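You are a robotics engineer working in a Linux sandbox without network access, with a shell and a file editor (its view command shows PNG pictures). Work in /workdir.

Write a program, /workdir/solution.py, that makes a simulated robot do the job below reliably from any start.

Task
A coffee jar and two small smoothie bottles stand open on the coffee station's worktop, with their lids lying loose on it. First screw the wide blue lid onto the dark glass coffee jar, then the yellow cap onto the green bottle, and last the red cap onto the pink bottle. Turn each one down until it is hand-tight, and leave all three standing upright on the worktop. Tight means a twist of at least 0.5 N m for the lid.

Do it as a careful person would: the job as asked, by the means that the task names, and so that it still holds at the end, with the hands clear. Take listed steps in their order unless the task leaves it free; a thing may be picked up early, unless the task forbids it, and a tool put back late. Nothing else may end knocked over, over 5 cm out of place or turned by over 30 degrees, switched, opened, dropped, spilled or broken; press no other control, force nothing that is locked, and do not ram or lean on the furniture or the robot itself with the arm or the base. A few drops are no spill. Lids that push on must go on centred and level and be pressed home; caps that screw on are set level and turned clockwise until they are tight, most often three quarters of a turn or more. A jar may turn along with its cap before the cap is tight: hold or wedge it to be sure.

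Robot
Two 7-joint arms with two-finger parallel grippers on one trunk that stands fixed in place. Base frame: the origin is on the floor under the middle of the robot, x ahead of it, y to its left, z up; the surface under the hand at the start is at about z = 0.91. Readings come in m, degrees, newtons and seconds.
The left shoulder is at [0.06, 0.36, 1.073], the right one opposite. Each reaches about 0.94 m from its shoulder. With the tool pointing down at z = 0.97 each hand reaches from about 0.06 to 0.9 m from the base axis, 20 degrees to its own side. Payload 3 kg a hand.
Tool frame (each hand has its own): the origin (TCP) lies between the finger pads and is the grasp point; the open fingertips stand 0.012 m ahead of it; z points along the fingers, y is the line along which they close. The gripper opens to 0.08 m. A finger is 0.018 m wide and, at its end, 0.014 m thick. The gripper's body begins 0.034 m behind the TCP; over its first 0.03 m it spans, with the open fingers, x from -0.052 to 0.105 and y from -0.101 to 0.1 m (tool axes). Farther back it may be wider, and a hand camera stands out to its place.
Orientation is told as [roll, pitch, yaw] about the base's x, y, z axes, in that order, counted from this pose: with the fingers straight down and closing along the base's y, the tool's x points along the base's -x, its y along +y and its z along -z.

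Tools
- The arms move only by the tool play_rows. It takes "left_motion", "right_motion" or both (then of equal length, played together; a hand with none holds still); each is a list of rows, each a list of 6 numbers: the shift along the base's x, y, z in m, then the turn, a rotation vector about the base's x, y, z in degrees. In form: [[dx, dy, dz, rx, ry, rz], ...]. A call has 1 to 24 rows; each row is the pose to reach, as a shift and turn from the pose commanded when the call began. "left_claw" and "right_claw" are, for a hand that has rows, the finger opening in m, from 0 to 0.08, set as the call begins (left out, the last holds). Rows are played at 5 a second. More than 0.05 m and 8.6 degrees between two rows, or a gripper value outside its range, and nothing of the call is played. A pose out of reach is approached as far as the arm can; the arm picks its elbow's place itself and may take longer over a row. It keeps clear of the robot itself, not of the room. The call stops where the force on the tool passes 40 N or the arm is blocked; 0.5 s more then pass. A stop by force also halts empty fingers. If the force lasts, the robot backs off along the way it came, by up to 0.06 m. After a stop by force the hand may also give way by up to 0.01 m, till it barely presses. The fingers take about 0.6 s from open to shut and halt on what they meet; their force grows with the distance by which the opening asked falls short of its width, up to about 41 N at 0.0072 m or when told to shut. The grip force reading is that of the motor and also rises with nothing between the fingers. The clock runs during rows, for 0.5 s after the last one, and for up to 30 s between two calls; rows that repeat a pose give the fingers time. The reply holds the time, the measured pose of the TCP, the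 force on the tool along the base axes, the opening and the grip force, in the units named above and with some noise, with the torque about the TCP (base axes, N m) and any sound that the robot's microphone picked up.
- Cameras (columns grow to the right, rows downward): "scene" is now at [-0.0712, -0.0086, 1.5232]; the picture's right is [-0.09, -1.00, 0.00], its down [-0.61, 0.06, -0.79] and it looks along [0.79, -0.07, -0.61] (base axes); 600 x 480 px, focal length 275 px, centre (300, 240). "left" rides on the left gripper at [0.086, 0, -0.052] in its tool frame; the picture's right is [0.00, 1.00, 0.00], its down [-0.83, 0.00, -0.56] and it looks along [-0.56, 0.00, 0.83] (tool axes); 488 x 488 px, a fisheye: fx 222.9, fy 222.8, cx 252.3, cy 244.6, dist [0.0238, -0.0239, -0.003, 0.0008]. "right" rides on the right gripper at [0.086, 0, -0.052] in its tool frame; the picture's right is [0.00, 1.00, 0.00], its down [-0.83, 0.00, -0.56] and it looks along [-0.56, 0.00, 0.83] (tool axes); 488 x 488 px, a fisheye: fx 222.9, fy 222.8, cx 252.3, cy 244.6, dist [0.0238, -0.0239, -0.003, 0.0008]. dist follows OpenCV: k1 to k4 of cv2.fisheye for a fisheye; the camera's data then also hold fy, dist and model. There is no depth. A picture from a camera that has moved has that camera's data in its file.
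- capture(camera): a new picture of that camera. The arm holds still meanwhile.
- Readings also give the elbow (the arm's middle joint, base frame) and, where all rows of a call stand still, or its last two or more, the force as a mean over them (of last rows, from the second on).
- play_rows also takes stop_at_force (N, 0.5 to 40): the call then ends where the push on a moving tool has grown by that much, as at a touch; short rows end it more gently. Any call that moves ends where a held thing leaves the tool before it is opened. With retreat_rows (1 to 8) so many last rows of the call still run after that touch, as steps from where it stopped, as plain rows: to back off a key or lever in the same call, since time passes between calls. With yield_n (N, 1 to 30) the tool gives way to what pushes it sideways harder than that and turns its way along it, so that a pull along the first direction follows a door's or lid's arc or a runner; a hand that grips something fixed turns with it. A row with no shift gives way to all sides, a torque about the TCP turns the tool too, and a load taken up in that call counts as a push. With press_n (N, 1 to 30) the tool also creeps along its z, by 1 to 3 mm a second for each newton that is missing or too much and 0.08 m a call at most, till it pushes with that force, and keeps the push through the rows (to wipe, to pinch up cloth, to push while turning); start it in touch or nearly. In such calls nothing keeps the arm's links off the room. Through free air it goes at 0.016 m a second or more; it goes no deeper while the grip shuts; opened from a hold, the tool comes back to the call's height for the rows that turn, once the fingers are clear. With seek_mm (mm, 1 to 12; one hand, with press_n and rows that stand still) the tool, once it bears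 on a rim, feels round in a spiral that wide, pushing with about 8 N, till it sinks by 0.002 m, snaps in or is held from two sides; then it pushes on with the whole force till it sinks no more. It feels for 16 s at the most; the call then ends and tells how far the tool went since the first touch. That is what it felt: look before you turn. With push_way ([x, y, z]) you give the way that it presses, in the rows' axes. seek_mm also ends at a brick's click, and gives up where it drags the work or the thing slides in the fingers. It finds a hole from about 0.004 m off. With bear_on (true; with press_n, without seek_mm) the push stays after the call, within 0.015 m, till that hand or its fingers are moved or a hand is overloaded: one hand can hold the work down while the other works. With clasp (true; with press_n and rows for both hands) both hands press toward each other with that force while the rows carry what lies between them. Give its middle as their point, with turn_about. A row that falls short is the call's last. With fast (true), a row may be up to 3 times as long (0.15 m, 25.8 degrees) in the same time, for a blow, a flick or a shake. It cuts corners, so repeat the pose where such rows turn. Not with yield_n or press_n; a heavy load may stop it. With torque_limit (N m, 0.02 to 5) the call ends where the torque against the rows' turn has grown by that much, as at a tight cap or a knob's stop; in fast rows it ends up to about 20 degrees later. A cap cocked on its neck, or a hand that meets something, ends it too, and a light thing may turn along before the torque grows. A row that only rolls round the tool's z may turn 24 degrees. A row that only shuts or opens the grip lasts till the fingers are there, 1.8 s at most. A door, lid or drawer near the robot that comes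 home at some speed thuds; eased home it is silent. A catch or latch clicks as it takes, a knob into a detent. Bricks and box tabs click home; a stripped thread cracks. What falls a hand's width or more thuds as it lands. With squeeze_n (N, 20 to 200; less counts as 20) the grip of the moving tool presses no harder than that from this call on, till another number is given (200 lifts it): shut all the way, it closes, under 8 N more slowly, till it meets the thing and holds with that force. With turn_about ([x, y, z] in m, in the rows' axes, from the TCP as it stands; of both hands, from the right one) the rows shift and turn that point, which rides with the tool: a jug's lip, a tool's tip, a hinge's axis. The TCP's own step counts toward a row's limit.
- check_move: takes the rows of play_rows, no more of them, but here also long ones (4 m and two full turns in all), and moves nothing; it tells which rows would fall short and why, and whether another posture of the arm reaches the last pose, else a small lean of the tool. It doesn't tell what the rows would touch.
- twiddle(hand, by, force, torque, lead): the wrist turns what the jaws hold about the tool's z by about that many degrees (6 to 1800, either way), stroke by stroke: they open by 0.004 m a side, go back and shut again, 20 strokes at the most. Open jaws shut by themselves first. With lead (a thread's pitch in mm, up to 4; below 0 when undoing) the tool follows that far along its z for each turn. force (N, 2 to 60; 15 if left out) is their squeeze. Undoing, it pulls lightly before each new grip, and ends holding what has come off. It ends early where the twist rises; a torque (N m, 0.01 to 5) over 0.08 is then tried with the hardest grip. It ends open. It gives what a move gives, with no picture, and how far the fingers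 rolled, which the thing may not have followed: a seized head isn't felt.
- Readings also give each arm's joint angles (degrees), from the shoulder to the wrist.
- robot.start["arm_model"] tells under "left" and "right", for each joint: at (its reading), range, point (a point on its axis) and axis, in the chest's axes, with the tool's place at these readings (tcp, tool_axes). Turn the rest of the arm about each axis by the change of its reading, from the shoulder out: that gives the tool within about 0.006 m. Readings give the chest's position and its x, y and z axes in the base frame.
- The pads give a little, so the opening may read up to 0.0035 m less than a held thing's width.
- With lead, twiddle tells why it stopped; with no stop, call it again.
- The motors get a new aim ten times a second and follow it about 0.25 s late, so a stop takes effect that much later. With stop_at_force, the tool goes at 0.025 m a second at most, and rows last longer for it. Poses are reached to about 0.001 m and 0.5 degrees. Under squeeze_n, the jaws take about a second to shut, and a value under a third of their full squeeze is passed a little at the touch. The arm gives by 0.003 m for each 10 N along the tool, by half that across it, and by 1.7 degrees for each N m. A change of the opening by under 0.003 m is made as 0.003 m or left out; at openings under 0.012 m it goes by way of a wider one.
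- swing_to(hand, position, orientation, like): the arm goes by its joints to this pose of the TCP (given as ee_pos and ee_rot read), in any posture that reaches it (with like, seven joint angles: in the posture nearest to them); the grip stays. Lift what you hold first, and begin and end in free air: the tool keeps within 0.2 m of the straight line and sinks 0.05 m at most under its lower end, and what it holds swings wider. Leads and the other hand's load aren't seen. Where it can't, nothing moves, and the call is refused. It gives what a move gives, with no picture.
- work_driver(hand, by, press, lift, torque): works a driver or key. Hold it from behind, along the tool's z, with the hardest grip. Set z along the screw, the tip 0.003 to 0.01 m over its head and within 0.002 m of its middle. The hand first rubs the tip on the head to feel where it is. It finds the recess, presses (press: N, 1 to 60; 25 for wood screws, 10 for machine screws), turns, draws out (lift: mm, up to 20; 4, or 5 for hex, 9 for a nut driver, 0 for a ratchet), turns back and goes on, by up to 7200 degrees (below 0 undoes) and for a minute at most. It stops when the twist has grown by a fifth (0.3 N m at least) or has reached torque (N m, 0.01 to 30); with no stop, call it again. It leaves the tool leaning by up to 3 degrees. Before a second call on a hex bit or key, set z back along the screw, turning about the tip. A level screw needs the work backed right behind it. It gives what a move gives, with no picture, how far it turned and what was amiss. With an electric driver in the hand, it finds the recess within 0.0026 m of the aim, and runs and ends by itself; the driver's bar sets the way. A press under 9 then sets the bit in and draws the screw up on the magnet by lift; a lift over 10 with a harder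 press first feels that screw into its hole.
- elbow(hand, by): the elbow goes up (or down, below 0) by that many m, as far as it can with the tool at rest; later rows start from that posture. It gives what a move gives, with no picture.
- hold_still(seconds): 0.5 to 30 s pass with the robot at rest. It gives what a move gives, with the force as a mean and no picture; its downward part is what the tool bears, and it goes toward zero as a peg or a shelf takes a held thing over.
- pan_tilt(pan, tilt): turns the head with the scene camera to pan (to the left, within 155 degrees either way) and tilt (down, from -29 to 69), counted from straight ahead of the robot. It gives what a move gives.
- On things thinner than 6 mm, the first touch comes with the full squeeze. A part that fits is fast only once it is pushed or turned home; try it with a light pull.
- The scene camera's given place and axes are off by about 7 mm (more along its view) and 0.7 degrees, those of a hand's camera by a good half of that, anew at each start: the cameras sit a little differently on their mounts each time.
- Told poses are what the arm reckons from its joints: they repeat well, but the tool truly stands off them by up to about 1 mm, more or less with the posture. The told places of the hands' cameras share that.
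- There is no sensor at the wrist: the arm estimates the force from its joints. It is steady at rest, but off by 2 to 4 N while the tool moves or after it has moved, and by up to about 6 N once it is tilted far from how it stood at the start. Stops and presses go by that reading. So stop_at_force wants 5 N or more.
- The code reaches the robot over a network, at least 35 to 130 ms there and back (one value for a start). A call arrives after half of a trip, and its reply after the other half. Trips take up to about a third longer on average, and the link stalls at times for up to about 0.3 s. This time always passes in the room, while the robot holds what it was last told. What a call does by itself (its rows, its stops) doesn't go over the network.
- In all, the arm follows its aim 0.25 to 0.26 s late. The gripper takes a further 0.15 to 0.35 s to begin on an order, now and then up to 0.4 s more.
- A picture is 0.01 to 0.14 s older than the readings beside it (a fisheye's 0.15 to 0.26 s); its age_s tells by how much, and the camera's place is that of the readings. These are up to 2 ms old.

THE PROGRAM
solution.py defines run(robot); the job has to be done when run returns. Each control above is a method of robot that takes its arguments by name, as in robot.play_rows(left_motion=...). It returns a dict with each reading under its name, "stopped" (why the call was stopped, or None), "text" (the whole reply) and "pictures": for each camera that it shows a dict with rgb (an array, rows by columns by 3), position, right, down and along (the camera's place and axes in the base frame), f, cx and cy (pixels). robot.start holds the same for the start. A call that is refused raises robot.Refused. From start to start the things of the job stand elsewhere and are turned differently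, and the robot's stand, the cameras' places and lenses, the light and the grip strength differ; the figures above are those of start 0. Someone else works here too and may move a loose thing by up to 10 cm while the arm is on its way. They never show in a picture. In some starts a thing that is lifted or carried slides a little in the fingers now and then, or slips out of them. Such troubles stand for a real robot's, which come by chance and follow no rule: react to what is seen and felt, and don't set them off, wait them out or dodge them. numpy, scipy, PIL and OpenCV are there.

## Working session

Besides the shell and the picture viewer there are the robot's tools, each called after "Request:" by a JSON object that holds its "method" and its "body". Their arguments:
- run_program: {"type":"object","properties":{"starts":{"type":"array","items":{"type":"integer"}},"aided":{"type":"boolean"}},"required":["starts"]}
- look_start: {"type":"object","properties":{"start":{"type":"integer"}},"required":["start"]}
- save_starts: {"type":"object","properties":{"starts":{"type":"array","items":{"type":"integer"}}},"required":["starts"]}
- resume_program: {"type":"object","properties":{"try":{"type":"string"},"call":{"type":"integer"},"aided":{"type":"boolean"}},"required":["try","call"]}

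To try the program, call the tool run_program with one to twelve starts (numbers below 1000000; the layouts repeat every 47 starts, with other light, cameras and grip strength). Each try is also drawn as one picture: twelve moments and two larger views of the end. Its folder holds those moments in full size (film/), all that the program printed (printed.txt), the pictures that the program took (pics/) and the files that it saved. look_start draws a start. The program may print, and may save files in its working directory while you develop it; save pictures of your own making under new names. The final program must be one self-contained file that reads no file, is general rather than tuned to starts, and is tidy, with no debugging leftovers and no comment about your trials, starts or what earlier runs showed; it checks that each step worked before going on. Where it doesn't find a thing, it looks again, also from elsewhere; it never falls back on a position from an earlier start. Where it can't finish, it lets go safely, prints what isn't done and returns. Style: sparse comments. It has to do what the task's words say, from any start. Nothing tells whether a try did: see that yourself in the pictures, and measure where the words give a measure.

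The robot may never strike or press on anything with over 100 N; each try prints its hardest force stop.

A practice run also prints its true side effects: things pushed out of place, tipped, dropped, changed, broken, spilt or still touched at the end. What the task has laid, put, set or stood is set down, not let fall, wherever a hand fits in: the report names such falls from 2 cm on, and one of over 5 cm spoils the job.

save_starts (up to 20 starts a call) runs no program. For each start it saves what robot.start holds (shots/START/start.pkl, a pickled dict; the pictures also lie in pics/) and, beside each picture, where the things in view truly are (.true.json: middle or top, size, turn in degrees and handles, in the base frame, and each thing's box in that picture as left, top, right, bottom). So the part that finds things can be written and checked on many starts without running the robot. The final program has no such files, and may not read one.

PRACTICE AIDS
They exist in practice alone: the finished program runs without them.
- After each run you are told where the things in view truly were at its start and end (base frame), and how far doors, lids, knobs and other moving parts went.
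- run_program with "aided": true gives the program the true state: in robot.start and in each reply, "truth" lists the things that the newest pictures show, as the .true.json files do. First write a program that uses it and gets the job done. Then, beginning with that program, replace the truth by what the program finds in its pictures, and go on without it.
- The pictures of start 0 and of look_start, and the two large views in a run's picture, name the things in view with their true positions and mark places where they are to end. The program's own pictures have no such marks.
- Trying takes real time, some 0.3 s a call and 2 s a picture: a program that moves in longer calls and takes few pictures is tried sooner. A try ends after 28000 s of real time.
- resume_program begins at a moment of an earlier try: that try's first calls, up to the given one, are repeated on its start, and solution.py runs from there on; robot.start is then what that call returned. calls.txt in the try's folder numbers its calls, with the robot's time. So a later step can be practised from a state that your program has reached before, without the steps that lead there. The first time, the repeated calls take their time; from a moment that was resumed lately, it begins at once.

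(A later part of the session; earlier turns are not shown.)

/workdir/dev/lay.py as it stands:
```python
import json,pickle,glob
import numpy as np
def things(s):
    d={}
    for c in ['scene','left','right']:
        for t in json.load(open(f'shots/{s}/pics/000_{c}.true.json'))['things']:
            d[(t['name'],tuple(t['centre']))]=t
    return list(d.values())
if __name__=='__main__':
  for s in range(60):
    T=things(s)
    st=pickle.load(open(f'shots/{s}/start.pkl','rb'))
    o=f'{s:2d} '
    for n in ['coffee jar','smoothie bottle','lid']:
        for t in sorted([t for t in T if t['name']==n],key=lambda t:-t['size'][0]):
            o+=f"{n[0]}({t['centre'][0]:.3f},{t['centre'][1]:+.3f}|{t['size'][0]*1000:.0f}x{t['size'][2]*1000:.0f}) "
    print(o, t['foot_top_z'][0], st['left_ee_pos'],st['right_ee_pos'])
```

View /workdir/dev/m.png

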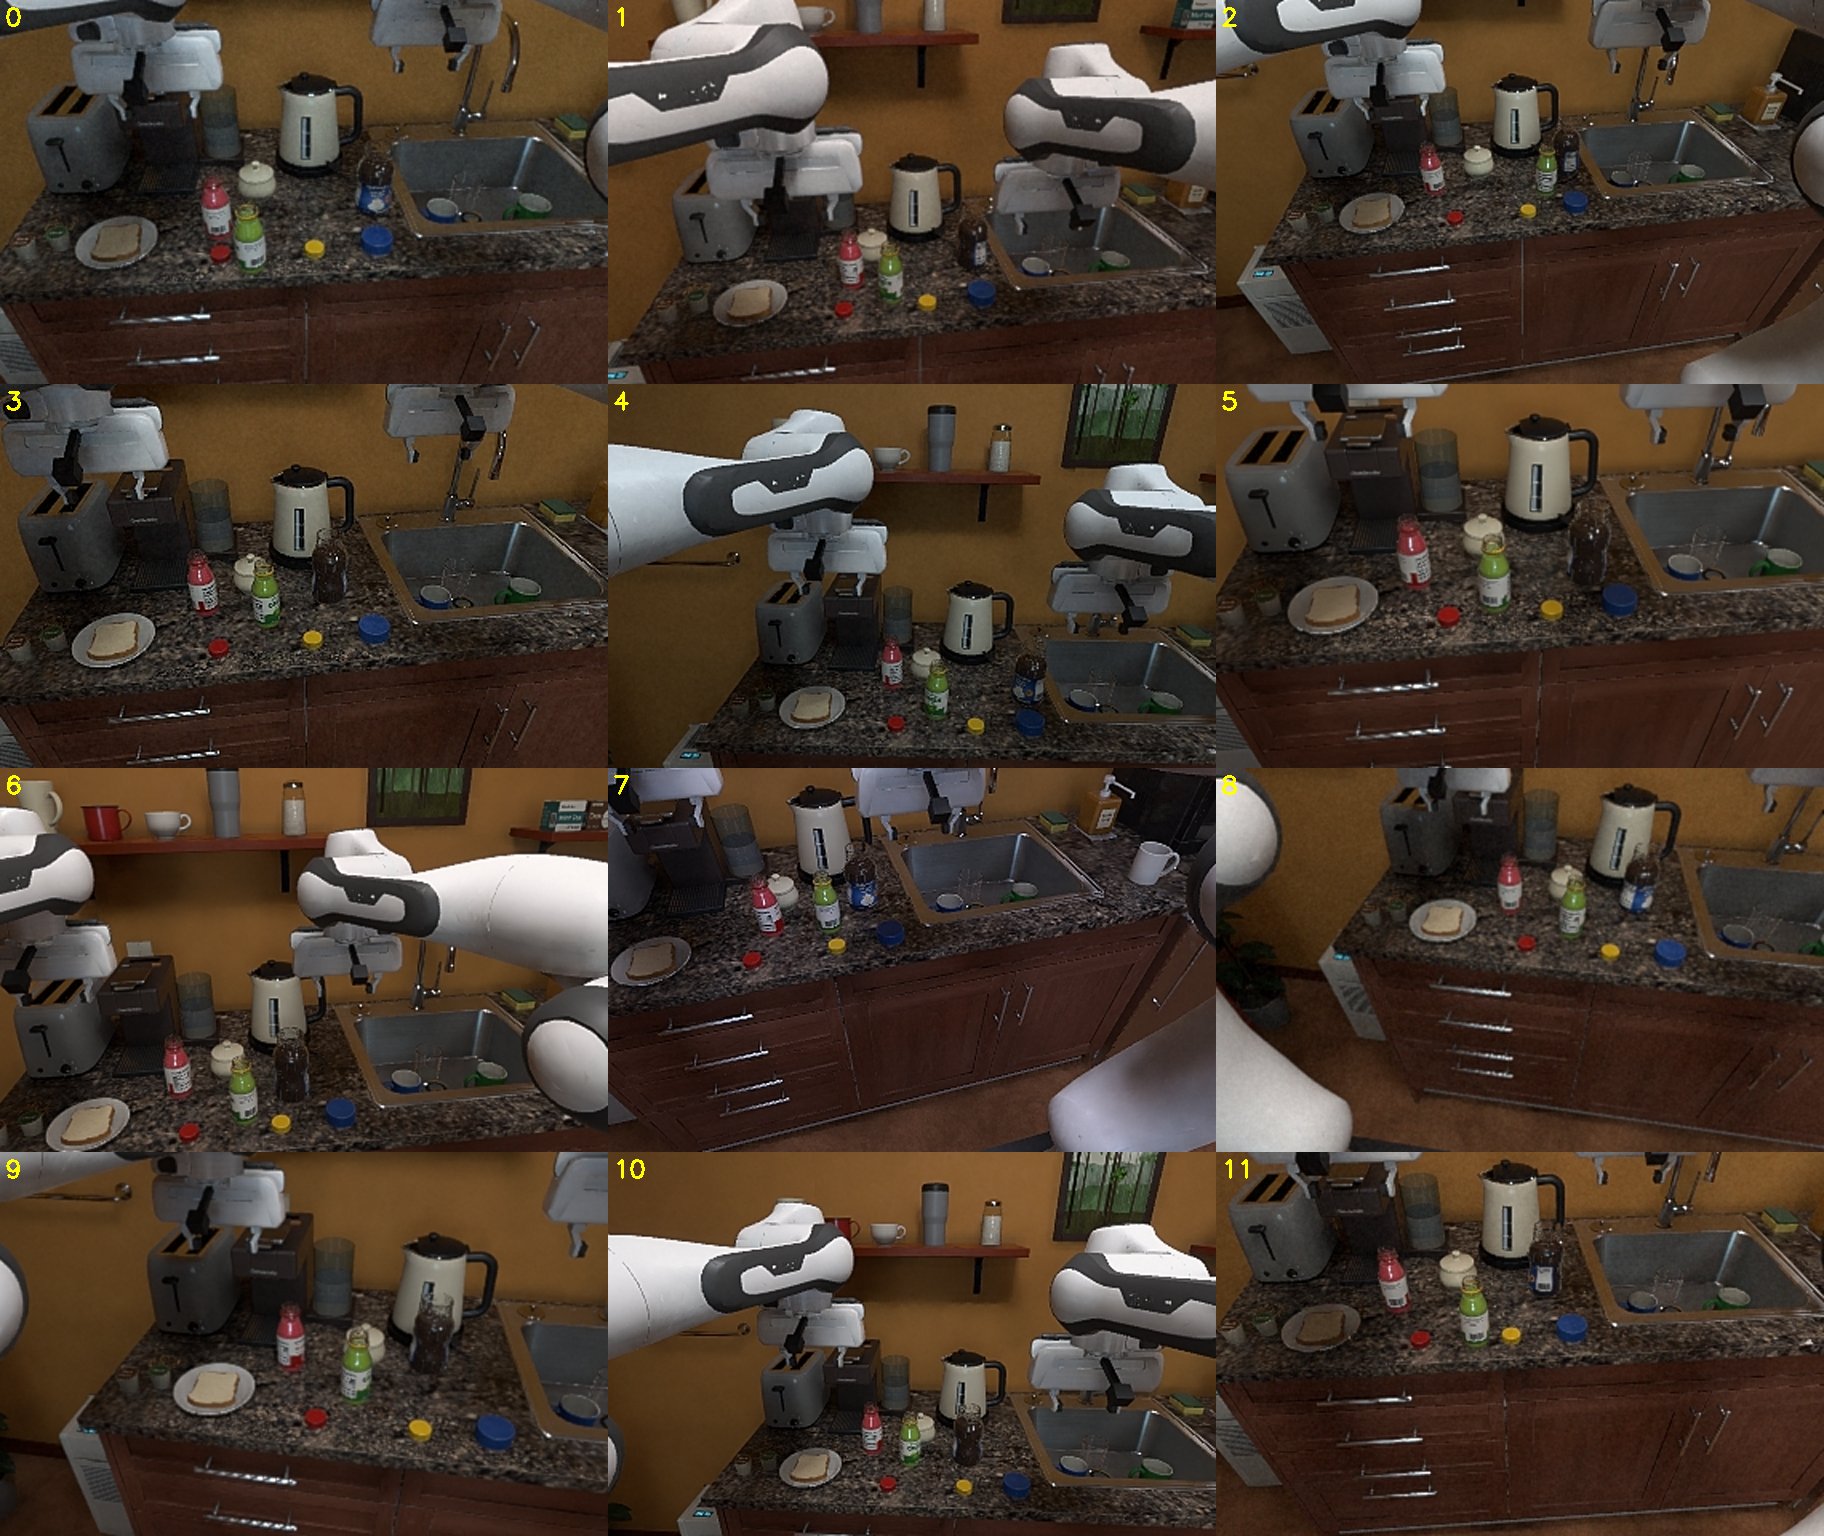

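```bash
cd /workdir; cat > dev/plan.py <<'E'
import sys; sys.path.insert(0,'dev')
from lay import things
import cv2,numpy as np
ims=[]
for s in range(48):
    T=things(s)
    im=np.full((230,300,3),255,np.uint8)
    P=lambda x,y:(int(150-y*330),int(230-(x-0.42)*330))
    for t in T:
        if 'size' in t:
            c={'coffee jar':(30,30,90),'smoothie bottle':(0,160,0),'lid':(255,0,0)}.get(t['name'],(150,150,150))
            cv2.circle(im,P(*t['centre'][:2]),int(t['size'][0]/2*330),c,-1 if c!=(150,150,150) else 1)
    cv2.putText(im,str(s),(5,20),0,0.6,(0,0,0),1)
    cv2.line(im,P(0.5,0.5),P(0.5,-0.5),(200,200,200));cv2.line(im,P(0.4,0),P(1.1,0),(200,200,200))
    cv2.rectangle(im,(0,0),(299,229),(0,0,0))
    ims.append(im)
M=np.vstack([np.hstack(ims[i:i+6]) for i in range(0,48,6)])
cv2.imwrite('dev/m.png',M)
E
python3 dev/plan.py
cat > dev/mont2.py <<'E'
import pickle,sys,cv2,numpy as np
ims=[]
for s in range(6):
  for c in ['left','right']:
    st=pickle.load(open(f'shots/{s}/start.pkl','rb'))
    im=st['pictures'][c]['rgb'].copy()
    cv2.putText(im,str(s),(5,25),0,0.8,(255,255,0),2)
    ims.append(im)
M=np.vstack([np.hstack(ims[i:i+4]) for i in range(0,12,4)])
cv2.imwrite('dev/m2.png',M[:,:,::-1])
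E
python3 dev/mont2.py; python3 - <<'E'
import sys; sys.path.insert(0,'/workdir/dev')
from lay import things
for s in [0,1,2,17]:
    print(s)
    for t in things(s): print('  ',t['name'],t['centre'],t.get('size'),t.get('yaw'),t.get('foot_top_z'))
E
```

```text
0
   coffee jar [0.717, -0.237, 0.991] [0.08, 0.08, 0.163] -89.0 [0.91, 1.073]
   smoothie bottle [0.553, 0.037, 0.984] [0.056, 0.056, 0.148] 180.0 [0.91, 1.058]
   smoothie bottle [0.656, 0.107, 0.984] [0.056, 0.056, 0.148] 156.0 [0.91, 1.058]
   lid [0.58, 0.1, 0.917] [0.041, 0.041, 0.015] 90.0 [0.91, 0.925]
   pod coffee brewer lid [0.866, 0.245, 1.156] None None None
   lid [0.59, -0.22, 0.923] [0.066, 0.065, 0.026] 90.0 [0.91, 0.936]
   slice of bread [0.625, 0.311, 0.923] None None None
   side plate [0.625, 0.31, 0.92] [0.16, 0.158, 0.02] 90.0 [0.91, 0.93]
   sugar bowl lid [0.785, 0.025, 0.986] [0.078, 0.078, 0.036] 90.0 [0.968, 1.004]
   kettle lid [0.937, -0.115, 1.125] None None None
   sugar bowl [0.785, 0.025, 0.942] [0.089, 0.089, 0.065] 90.0 [0.91, 0.975]
   kettle switch [0.84, -0.167, 0.948] None None None
   lid [0.58, -0.09, 0.917] [0.041, 0.041, 0.015] 90.0 [0.91, 0.925]
   pod coffee brewer brew button [0.966, 0.205, 1.147] None None None
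   coffee pod [0.64, 0.43, 0.928] [0.042, 0.042, 0.036] -90.0 [0.91, 0.946]
   kettle [0.936, -0.143, 1.024] [0.219, 0.156, 0.196] -90.0 [0.926, 1.122]
1
   coffee jar [0.833, -0.283, 0.991] [0.08, 0.08, 0.163] 28.0 [0.91, 1.073]
   smoothie bottle [0.719, -0.06, 0.984] [0.056, 0.056, 0.148] -137.0 [0.91, 1.058]
   smoothie bottle [0.787, 0.03, 0.984] [0.056, 0.056, 0.148] 14.0 [0.91, 1.058]
   lid [0.69, -0.27, 0.923] [0.066, 0.065, 0.026] 90.0 [0.91, 0.936]
   lid [0.68, -0.14, 0.917] [0.041, 0.041, 0.015] 90.0 [0.91, 0.925]
   lid [0.68, 0.05, 0.917] [0.041, 0.041, 0.015] 90.0 [0.91, 0.925]
2
   coffee jar [0.815, -0.285, 0.991] [0.08, 0.08, 0.163] 12.0 [0.91, 1.073]
   smoothie bottle [0.718, -0.205, 0.984] [0.056, 0.056, 0.148] 11.0 [0.91, 1.058]
   smoothie bottle [0.771, 0.105, 0.984] [0.056, 0.056, 0.148] -179.0 [0.91, 1.058]
   lid [0.63, 0.05, 0.917] [0.041, 0.041, 0.015] 90.0 [0.91, 0.925]
   pod coffee brewer lid [0.916, 0.195, 1.156] None None None
   slice of bread [0.676, 0.26, 0.923] None None None
   side plate [0.675, 0.26, 0.92] [0.16, 0.158, 0.02] 90.0 [0.91, 0.93]
   sugar bowl lid [0.835, -0.025, 0.986] [0.078, 0.078, 0.036] 90.0 [0.968, 1.004]
   lid [0.64, -0.27, 0.923] [0.066, 0.065, 0.026] 90.0 [0.91, 0.936]
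   coffee pod [0.69, 0.38, 0.928] [0.042, 0.042, 0.036] -90.0 [0.91, 0.946]
   lid [0.63, -0.14, 0.917] [0.041, 0.041, 0.015] 90.0 [0.91, 0.925]
   sugar bowl [0.835, -0.025, 0.942] [0.089, 0.089, 0.065] 90.0 [0.91, 0.975]
   pod coffee brewer brew button [1.016, 0.155, 1.147] None None None
   coffee pod [0.67, 0.44, 0.928] [0.042, 0.042, 0.036] -90.0 [0.91, 0.946]
   pod coffee brewer power button [1.016, 0.235, 1.147] None None None
17
   coffee jar [0.727, -0.177, 0.991] [0.08, 0.08, 0.163] -94.0 [0.91, 1.073]
   smoothie bottle [0.735, -0.071, 0.984] [0.056, 0.056, 0.148] 170.0 [0.91, 1.058]
   smoothie bottle [0.804, 0.304, 0.984] [0.056, 0.056, 0.148] -73.0 [0.91, 1.058]
   slice of bread [0.676, 0.261, 0.923] None None None
   pod coffee brewer lid [0.916, 0.195, 1.156] None None None
   side plate [0.675, 0.26, 0.92] [0.16, 0.158, 0.02] 90.0 [0.91, 0.93]
   lid [0.64, -0.27, 0.923] [0.066, 0.065, 0.026] 90.0 [0.91, 0.936]
   coffee pod [0.69, 0.38, 0.928] [0.042, 0.042, 0.036] -90.0 [0.91, 0.946]
   coffee pod [0.67, 0.44, 0.928] [0.042, 0.042, 0.036] -90.0 [0.91, 0.946]
   lid [0.63, -0.14, 0.917] [0.041, 0.041, 0.015] 90.0 [0.91, 0.925]
   lid [0.63, 0.05, 0.917] [0.041, 0.041, 0.015] 90.0 [0.91, 0.925]
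   toaster browning dial [0.857, 0.37, 0.948] None None None
   kettle lid [0.987, -0.165, 1.125] None None None
```

View /workdir/dev/m.png

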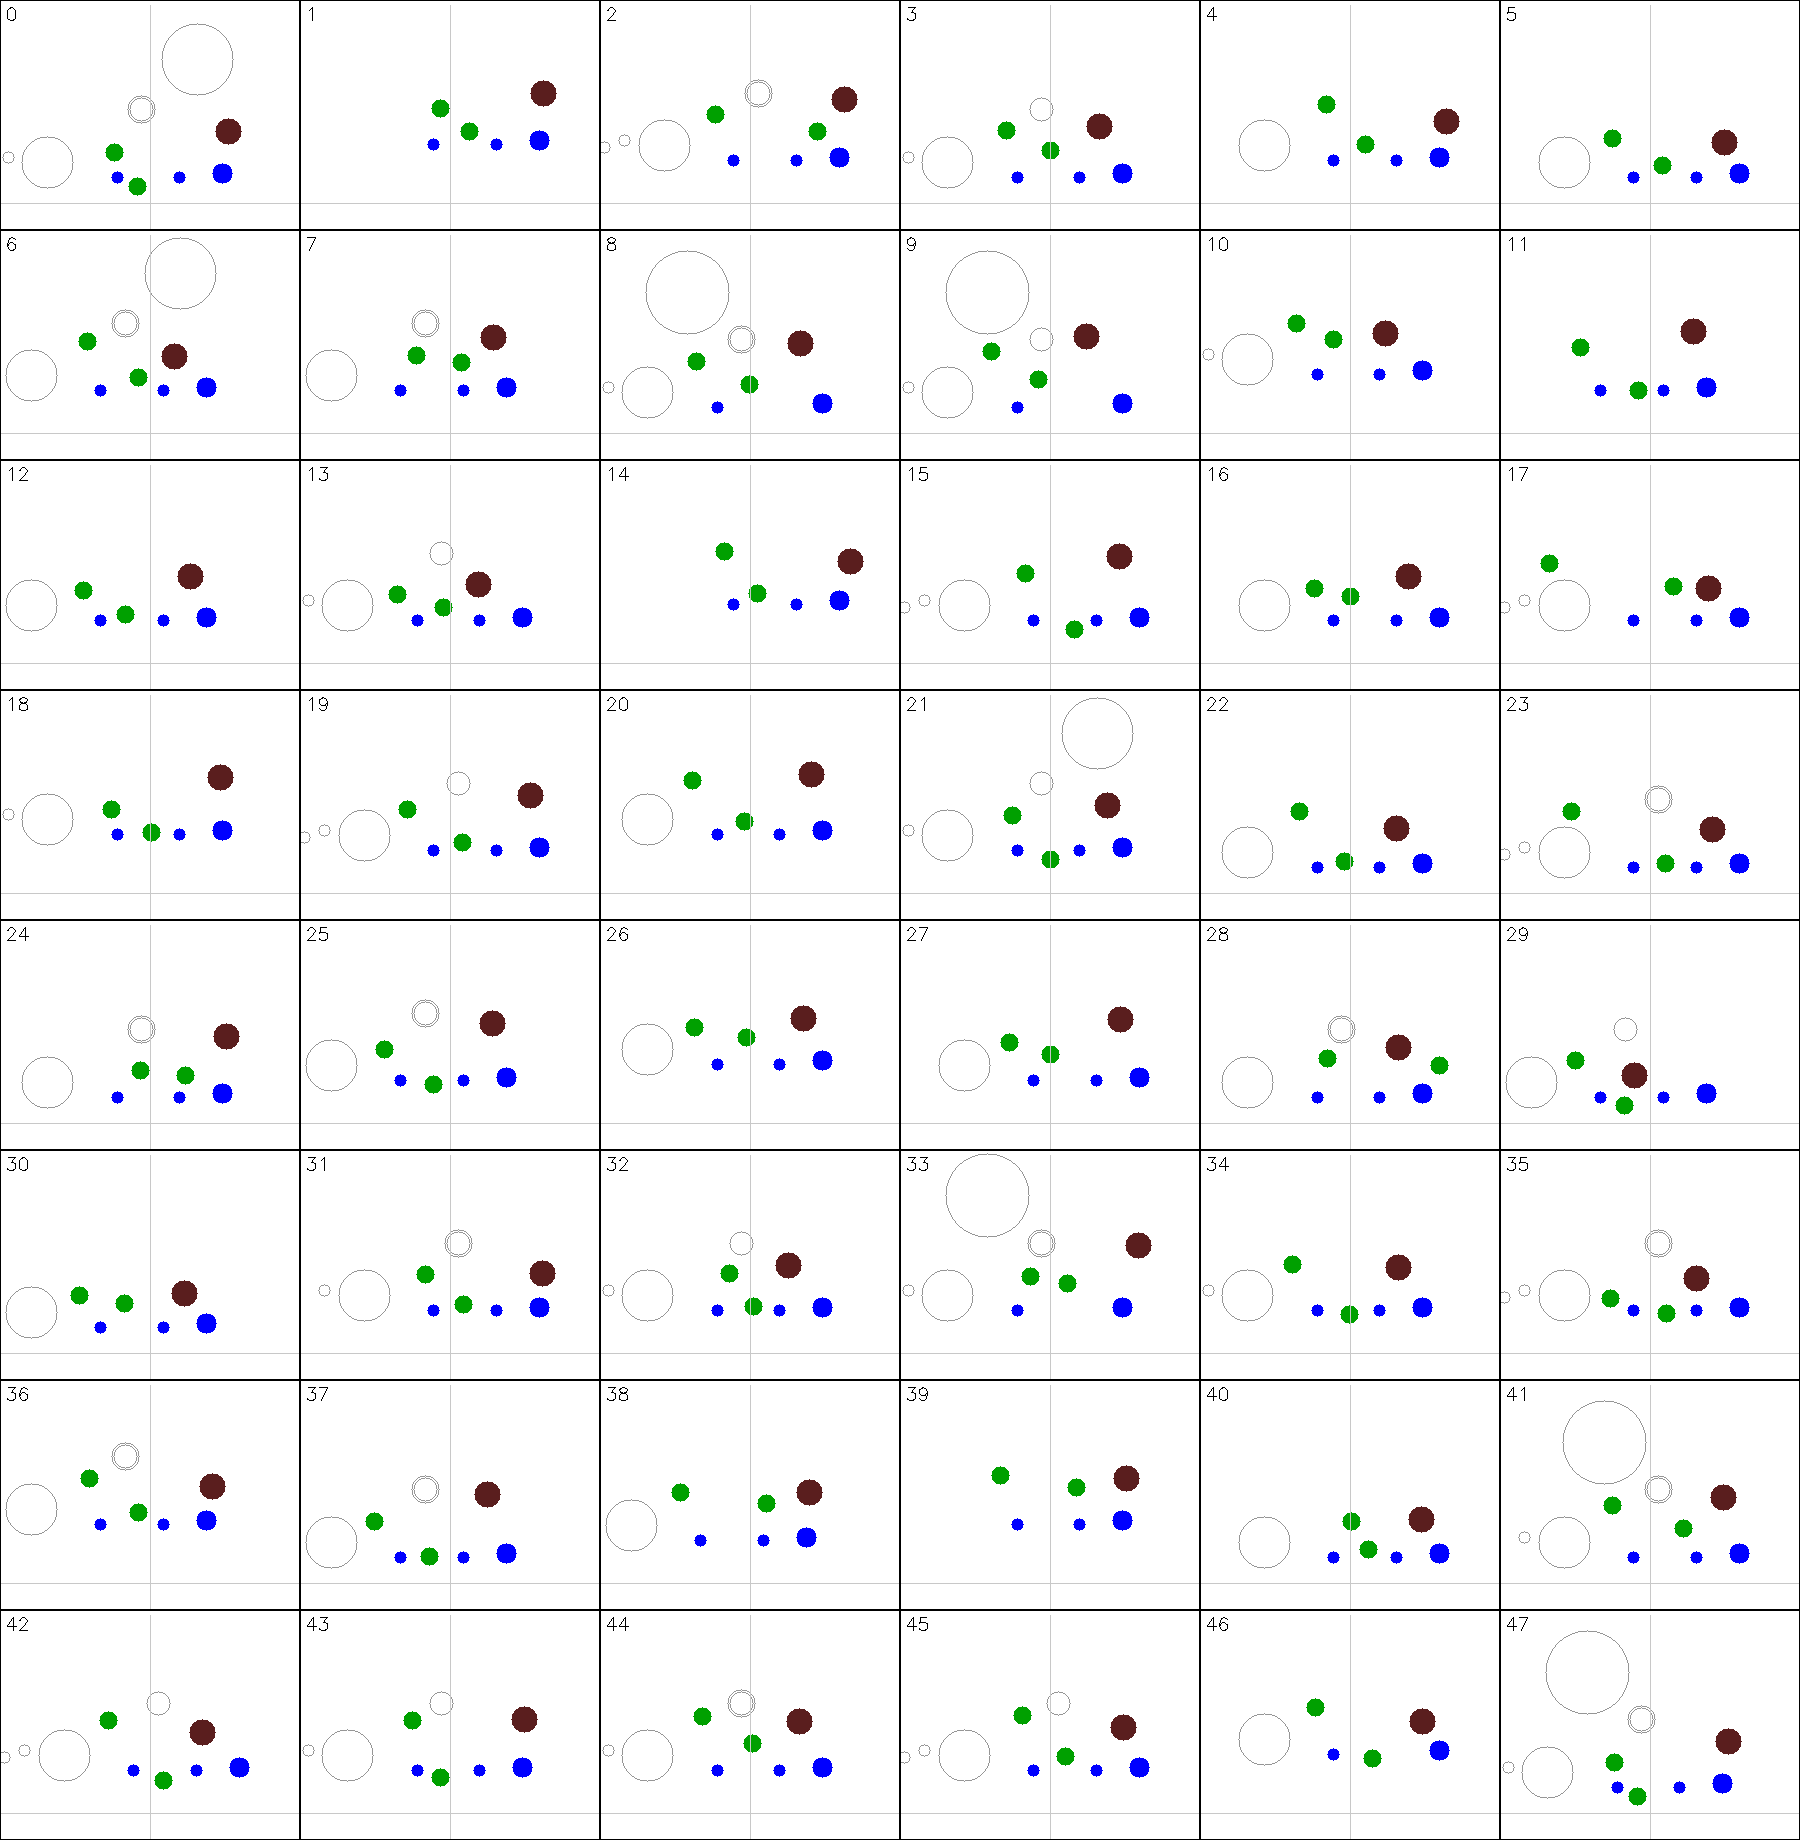

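View /workdir/dev/m2.png

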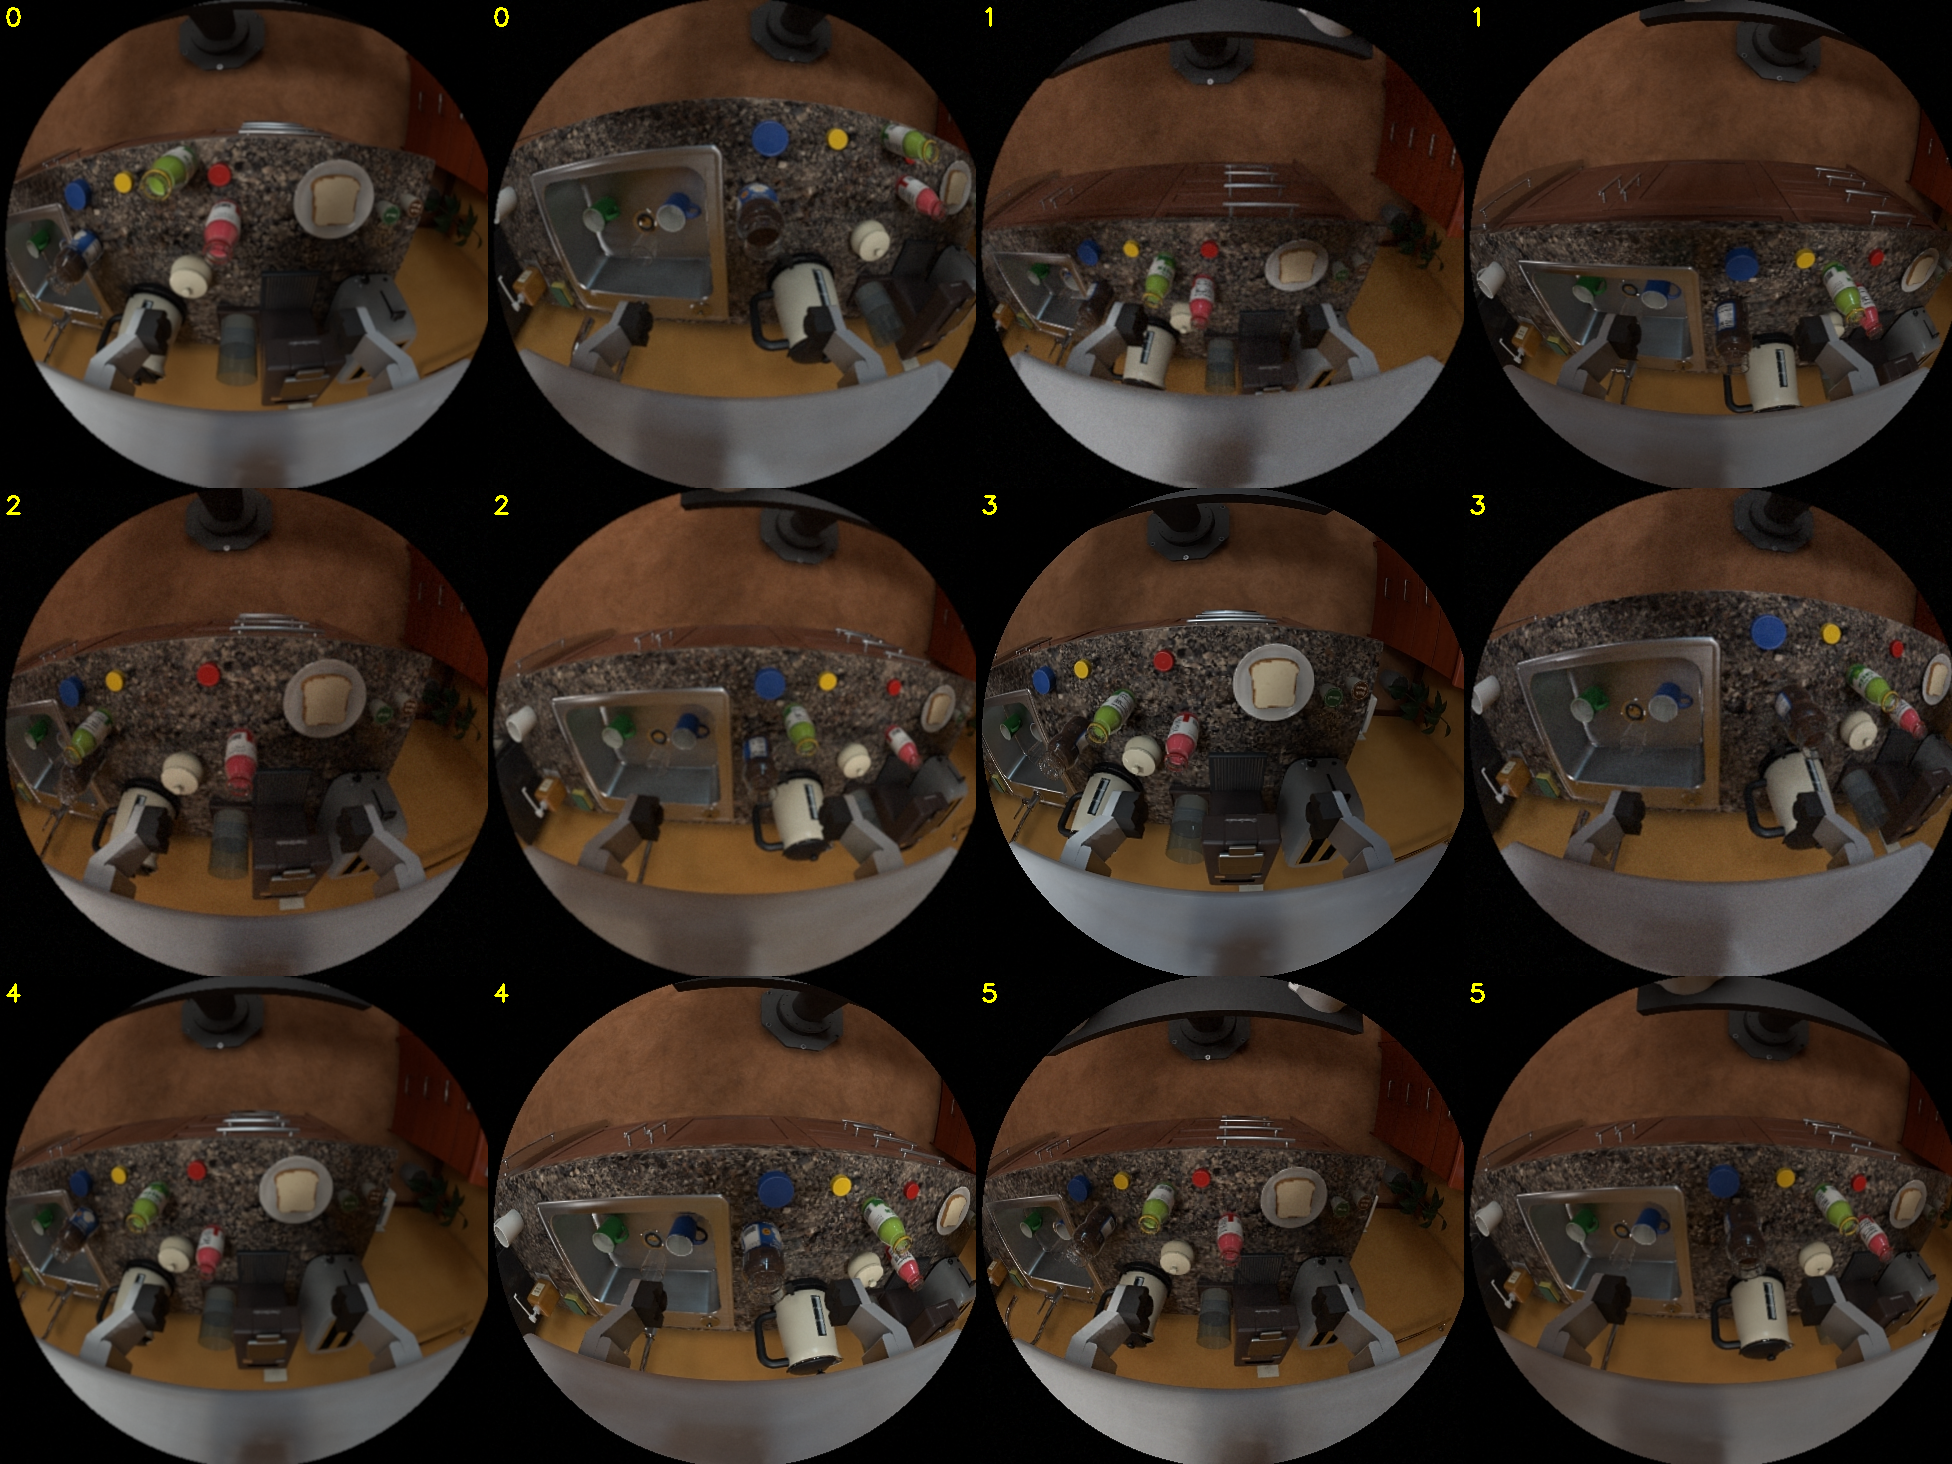

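```bash
cd /workdir; cat > dev/base.py <<'E'
import pickle
import numpy as np
import cv2
from scipy.spatial.transform import Rotation as Rot

R0 = np.diag([-1.0, 1.0, -1.0])
def rot_from_rpy(rpy): return Rot.from_euler('xyz', rpy, degrees=True).as_matrix() @ R0
def rpy_from_rot(R): return Rot.from_matrix(R @ R0.T).as_euler('xyz', degrees=True)
def rv(v): return Rot.from_rotvec(np.radians(v)).as_matrix()
def down(yaw): return rv([0, 0, yaw]) @ R0
def side(az, dip=0.0):
    # fingers along azimuth az, camera up
    z = np.array([np.cos(np.radians(az))*np.cos(np.radians(dip)), np.sin(np.radians(az))*np.cos(np.radians(dip)), -np.sin(np.radians(dip))])
    y = np.array([np.sin(np.radians(az)), -np.cos(np.radians(az)), 0])
    return np.column_stack([np.cross(y, z), y, z])

class Arm:
    def __init__(s, start, hand):
        m = start['arm_model'][hand]
        C = np.array(start['chest axes'], float).T
        o = np.array(start['chest position'], float)
        s.at = np.array(m['at']); s.lim = np.array(m['range'])
        s.pt = np.array(m['point']) @ C.T + o
        s.ax = np.array(m['axis']) @ C.T
        s.ax /= np.linalg.norm(s.ax, axis=1)[:, None]
        s.tcp = C @ m['tcp'] + o
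        s.R = C @ np.array(m['tool_axes']).T
    def fk(s, q):
        R = np.eye(3); t = np.zeros(3); P = []; A = []
        for i in range(7):
            p = R @ s.pt[i] + t; a = R @ s.ax[i]
            P.append(p); A.append(a)
            Q = cv2.Rodrigues(a * np.radians(q[i] - s.at[i]))[0]
            R = Q @ R; t = Q @ (t - p) + p
        return R @ s.tcp + t, R @ s.R, np.array(P), np.array(A)
    def ik(s, p, R, q0, iters=80, margin=3):
        q = np.array(q0, float)
        for _ in range(iters):
            x, Rx, P, A = s.fk(q)
            e = np.r_[p - x, 0.3 * cv2.Rodrigues(R @ Rx.T)[0].ravel()]
            if np.linalg.norm(e) < 2e-4: return q
            J = np.vstack([np.cross(A, x - P).T, 0.3 * A.T])
            dq = np.degrees(J.T @ np.linalg.solve(J @ J.T + 4e-4 * np.eye(6), e))
            q = np.clip(q + dq * min(1, 15 / np.abs(dq).max()), s.lim[:, 0] + margin, s.lim[:, 1] - margin)
        return None

class Bot:
    def __init__(s, robot):
        s.r = robot; s.last = robot.start
        s.cmd = {h: s.pose(h) for h in ('left', 'right')}
    def pose(s, h): return np.array(s.last[h + '_ee_pos']), rot_from_rpy(s.last[h + '_ee_rot'])
    def q(s, h): return np.array(s.last[h + '_joint angles'])
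    def do(s, name, show=False, **k):
        s.last = getattr(s.r, name)(**k)
        if show: print(name, {a: b for a, b in k.items() if 'motion' not in a}, '\n', s.last['text'])
        elif s.last.get('stopped'): print('STOP', name, s.last['stopped'])
        return s.last
    def move(s, h, p=None, R=None, step=0.03, ang=8.0, claw=None, pad=0, **k):
        p0, Ra = s.cmd[h]
        p = p0 if p is None else np.array(p, float); R = Ra if R is None else R
        d = p - p0; w = np.degrees(Rot.from_matrix(R @ Ra.T).as_rotvec())
        n = max(1, int(np.ceil(max(np.linalg.norm(d) / step, np.linalg.norm(w) / ang))))
        done = 0
        while done < n:
            m = min(24 - pad, n - done)
            rows = [[*(d * i / n), *(w * i / n)] for i in range(1, m + 1)]
            if done + m == n: rows += [rows[-1]] * pad
            kw = {h + '_motion': [[float(v) for v in r] for r in rows]}
            if claw is not None: kw[h + '_claw'] = claw
            r = s.do('play_rows', **kw, **k)
            done += m
            if r['stopped']:
                s.cmd[h] = s.pose(h); return r
        s.cmd[h] = (p, R)
        if k.get('press_n') or k.get('yield_n'): s.cmd[h] = s.pose(h)
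        return r
    def swing(s, h, p, R, like=None, **k):
        if like is not None: k['like'] = [float(v) for v in like]
        r = s.do('swing_to', hand=h, position=[float(v) for v in p], orientation=[float(v) for v in rpy_from_rot(R)], **k)
        s.cmd[h] = (np.array(p, float), R) if not r['stopped'] else s.pose(h)
        return r
    def pic(s, cam):
        return s.do('capture', camera=cam)['pictures'][cam]
    def st(s, h, tag=''):
        L = s.last
        print(tag, h, 't', L['t'], 'p', L[h+'_ee_pos'], 'rot', L[h+'_ee_rot'], 'F', L[h+'_force'], 'T', L[h+'_ft_torque'], 'w', L[h+'_gripper_width'], L[h+'_grasp_force'], 'q', L[h+'_joint angles'], 'el', L[h+'_elbow'], L['stopped'])
E
cat > dev/ikt.py <<'E'
import sys; sys.path.insert(0,'dev')
from base import *
np.set_printoptions(precision=2,suppress=True,linewidth=200)
st=pickle.load(open('shots/0/start.pkl','rb'))
A=Arm(st,'right')
rng=np.random.default_rng(0)
for az in [0,20,45,70,90]:
    print('az',az)
    sols=[]
    for k in range(150):
        q=A.ik(np.array([0.62,-0.1,0.975]),side(az),rng.uniform(A.lim[:,0],A.lim[:,1])*0.7)
        if q is not None:
            x,R,P,Ax=A.fk(q)
            mar=np.min(np.minimum(q-A.lim[:,0],A.lim[:,1]-q))
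            sols.append((mar,q,P[3],P[4],Ax[5]))
    sols.sort(key=lambda s:-s[0])
    for s in sols[:30:4]: print('  %.0f'%s[0],s[1].round(),'el',s[2],'wr',s[3],'ax6',s[4])
E
python3 dev/ikt.py
python3 - <<'E'
import pickle,cv2
ims=[]
for s in [1,5]:
    st=pickle.load(open(f'/workdir/shots/{s}/start.pkl','rb'))
    ims.append(cv2.resize(st['pictures']['scene']['rgb'],None,fx=1.6,fy=1.6,interpolation=cv2.INTER_CUBIC))
import numpy as np
cv2.imwrite('/workdir/dev/m.png',np.hstack(ims)[:,:,::-1])
E
```

```text
az 0
  31 [ 105.   54.  -74.  129. -133.   35.   17.] el [ 0.07 -0.08  1.24] wr [ 0.41 -0.07  1.06] ax6 [ 0.   -0.96  0.29]
  30 [ -78.  -44.  111.  130. -134.   41.   10.] el [ 0.09 -0.11  1.28] wr [ 0.41 -0.09  1.06] ax6 [ 0.   -0.99  0.17]
  29 [  96.   35.  -63.  132. -135.   48.    3.] el [ 0.11 -0.14  1.31] wr [ 0.41 -0.1   1.06] ax6 [-0.   -1.    0.05]
  26 [  81.   24.  -48.  133. -138.   56.   -6.] el [ 0.15 -0.19  1.34] wr [ 0.41 -0.11  1.06] ax6 [ 0.   -0.99 -0.1 ]
  24 [  66.   19.  -33.  134. -140.   60.  -11.] el [ 0.17 -0.22  1.35] wr [ 0.41 -0.12  1.06] ax6 [-0.   -0.98 -0.18]
  22 [  46.   16.  -12.  135. -142.   64.  -15.] el [ 0.19 -0.25  1.35] wr [ 0.41 -0.12  1.06] ax6 [-0.   -0.97 -0.26]
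  22 [  38.   16.   -4.  135. -142.   65.  -16.] el [ 0.19 -0.26  1.35] wr [ 0.41 -0.12  1.06] ax6 [-0.   -0.96 -0.28]
  19 [   9.   17.   24.  136. -145.   70.  -22.] el [ 0.22 -0.3   1.35] wr [ 0.41 -0.13  1.06] ax6 [ 0.   -0.93 -0.37]
az 20
az 45
  22 [ 131.  -39. -113.  132.  142.   46.  -12.] el [ 0.26 -0.48  1.3 ] wr [ 0.49 -0.26  1.06] ax6 [ 0.69 -0.69 -0.21]
  20 [-41.  29.  58. 134. 144.  52.  -4.] el [ 0.25 -0.43  1.33] wr [ 0.48 -0.25  1.06] ax6 [ 0.71 -0.71 -0.06]
  18 [ 120.  -76. -100.  127.  146.   25.  -48.] el [ 0.28 -0.59  1.14] wr [ 0.52 -0.29  1.03] ax6 [ 0.48 -0.48 -0.74]
  16 [ -5.  16.  23. 136. 148.  62.  10.] el [ 0.22 -0.34  1.35] wr [ 0.46 -0.24  1.06] ax6 [ 0.7  -0.7   0.17]
  15 [  5.  15.  13. 136. 149.  63.  12.] el [ 0.22 -0.33  1.36] wr [ 0.46 -0.23  1.06] ax6 [ 0.69 -0.69  0.2 ]
  12 [ 44.  16. -26. 137. 152.  68.  19.] el [ 0.2  -0.27  1.35] wr [ 0.45 -0.23  1.06] ax6 [ 0.67 -0.67  0.33]
  10 [-123.  -19.  142.  137.  154.   70.   22.] el [ 0.19 -0.25  1.35] wr [ 0.45 -0.22  1.06] ax6 [ 0.65 -0.65  0.38]
  7 [ 74.  26. -55. 138. 157.  73.  29.] el [ 0.17 -0.21  1.34] wr [ 0.44 -0.22  1.05] ax6 [ 0.62 -0.62  0.49]
az 70
  48 [-47.  40.  61. 126. 100.  48.  19.] el [ 0.27 -0.48  1.29] wr [ 0.52 -0.28  1.06] ax6 [ 0.89 -0.32  0.33]
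  48 [-43.  36.  57. 126. 103.  52.  20.] el [ 0.27 -0.46  1.3 ] wr [ 0.52 -0.28  1.06] ax6 [ 0.88 -0.32  0.35]
  47 [-38.  32.  51. 127. 105.  56.  21.] el [ 0.27 -0.44  1.31] wr [ 0.52 -0.28  1.06] ax6 [ 0.88 -0.32  0.36]
  47 [-31.  28.  44. 127. 107.  60.  22.] el [ 0.26 -0.42  1.32] wr [ 0.52 -0.28  1.06] ax6 [ 0.87 -0.32  0.38]
  46 [-12.  23.  23. 128. 112.  68.  25.] el [ 0.25 -0.37  1.34] wr [ 0.51 -0.28  1.05] ax6 [ 0.85 -0.31  0.42]
  46 [ -5.  22.  15. 128. 114.  71.  26.] el [ 0.25 -0.35  1.34] wr [ 0.51 -0.28  1.05] ax6 [ 0.85 -0.31  0.44]
  44 [ 31.  22. -22. 129. 120.  81.  30.] el [ 0.24 -0.29  1.34] wr [ 0.51 -0.28  1.05] ax6 [ 0.81 -0.3   0.5 ]
  41 [ 43.  25. -35. 129. 123.  85.  32.] el [ 0.23 -0.26  1.33] wr [ 0.5  -0.28  1.05] ax6 [ 0.79 -0.29  0.54]
az 90
  58 [ -5.  29.  12. 116.  91.  82.  35.] el [ 0.28 -0.36  1.31] wr [ 0.57 -0.31  1.05] ax6 [ 0.82 -0.    0.57]
  58 [  7.  28.  -1. 116.  95.  87.  35.] el [ 0.28 -0.33  1.31] wr [ 0.57 -0.31  1.05] ax6 [ 0.82 -0.    0.58]
  57 [ 19.  29. -14. 117.  99.  92.  36.] el [ 0.28 -0.31  1.31] wr [ 0.57 -0.31  1.05] ax6 [ 0.81 -0.    0.58]
  57 [ 23.  29. -18. 117. 100.  94.  36.] el [ 0.28 -0.3   1.31] wr [ 0.57 -0.31  1.05] ax6 [ 0.81 -0.    0.59]
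  55 [ 42.  35. -41. 117. 109. 104.  38.] el [ 0.27 -0.24  1.29] wr [ 0.57 -0.31  1.04] ax6 [ 0.79 -0.    0.62]
  51 [ 48.  39. -47. 118. 113. 108.  39.] el [ 0.27 -0.22  1.28] wr [ 0.56 -0.31  1.04] ax6 [ 0.77 -0.    0.64]
  47 [-49.  52.  64. 118.  64.  52.  41.] el [ 0.29 -0.52  1.24] wr [ 0.56 -0.31  1.04] ax6 [ 0.76 -0.    0.65]
  38 [-126.  -43.  126.  118.  117.  112.   41.] el [ 0.26 -0.2   1.27] wr [ 0.56 -0.31  1.04] ax6 [ 0.75 -0.    0.66]
```

View /workdir/dev/m.png

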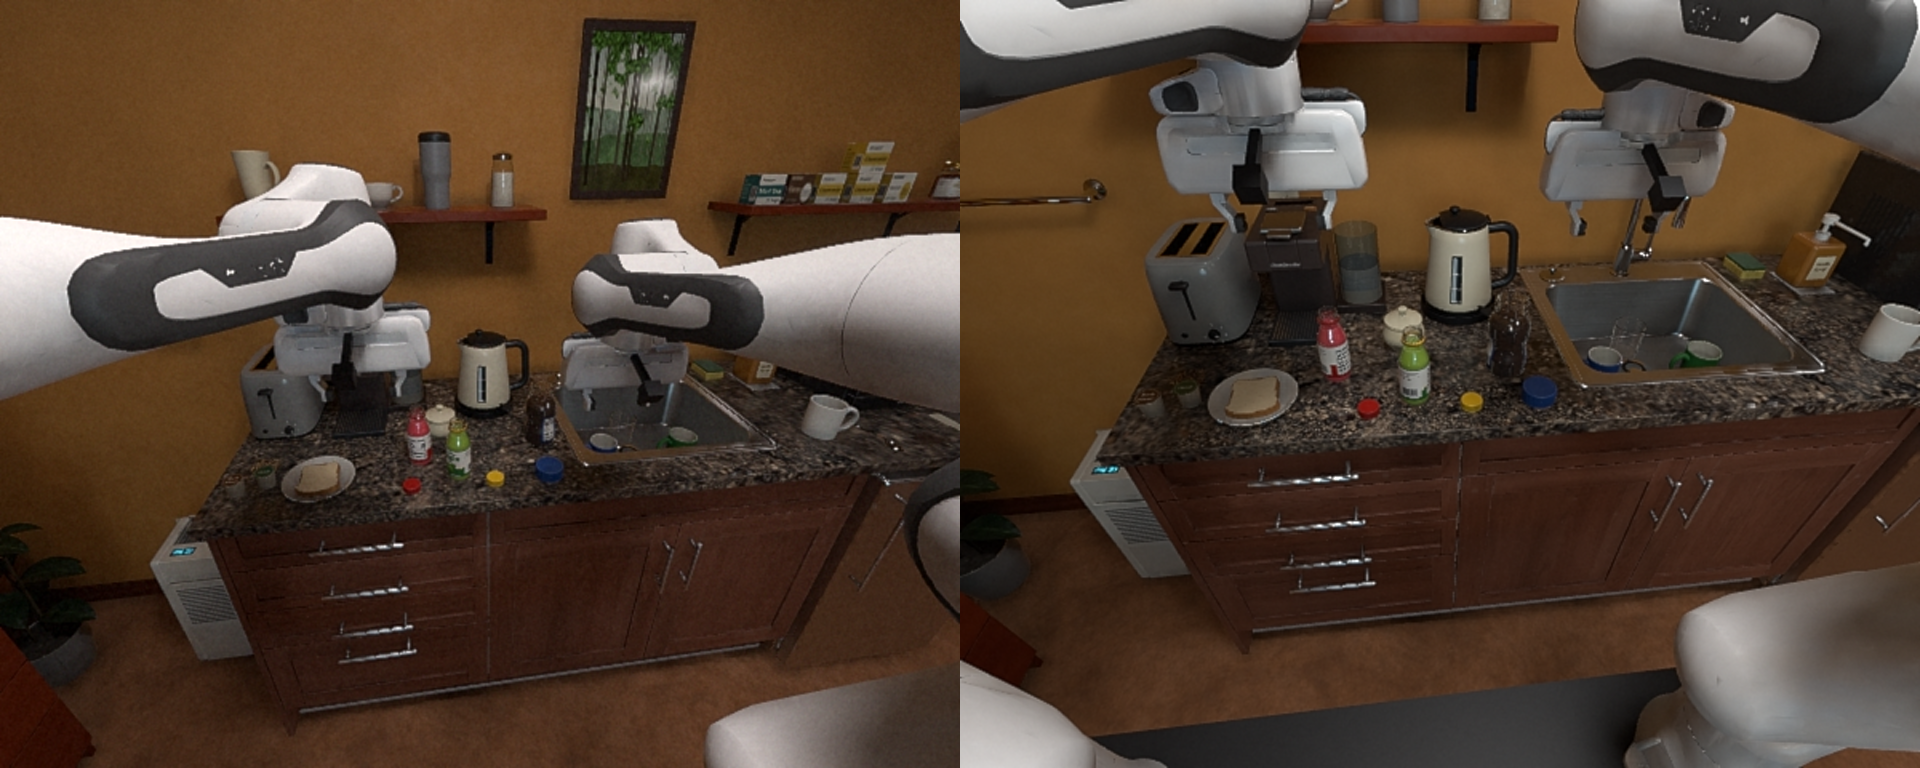

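```bash
cd /workdir; cat > dev/e1.py <<'E'

def truth(r): return r['truth']
def run(robot):
    b = Bot(robot)
    print(robot.start['truth'])
    J = np.array([0.735, -0.15]); 
    A = Arm(robot.start, 'right')
    az = 70; u = np.array([np.cos(np.radians(az)), np.sin(np.radians(az))])
    p = np.r_[J - 0.12*u, 1.2]
    q = A.ik(p, side(az), [-10, 20, 20, 120, 110, 70, 25]); print(q)
    r = b.swing('right', p, side(az), like=q, show=True)
    b.pic('scene'); b.pic('left')
    b.move('right', np.r_[J - 0.12*u, 1.0]); b.st('right')
    b.pic('right'); b.pic('scene')
    b.move('right', np.r_[J - 0.07*u, 0.985]); b.st('right')
    b.pic('right')
    b.move('right', np.r_[J - 0.07*u, 1.04]); b.st('right')
    b.pic('right')
    b.move('left', [0.66, 0.0, 1.15]); b.st('left')
    b.pic('left')
    b.move('left', [0.70, -0.1, 1.2], down(-30)); b.st('left')
    b.pic('left')
    b.move('left', [0.68, -0.05, 1.25], down(-90)); b.st('left')
    b.pic('left'); b.pic('right'); b.pic('scene')
    print(b.last['text']); print(b.last.keys())
E
cat dev/base.py dev/e1.py > solution.py
```

```text
(no output)
```

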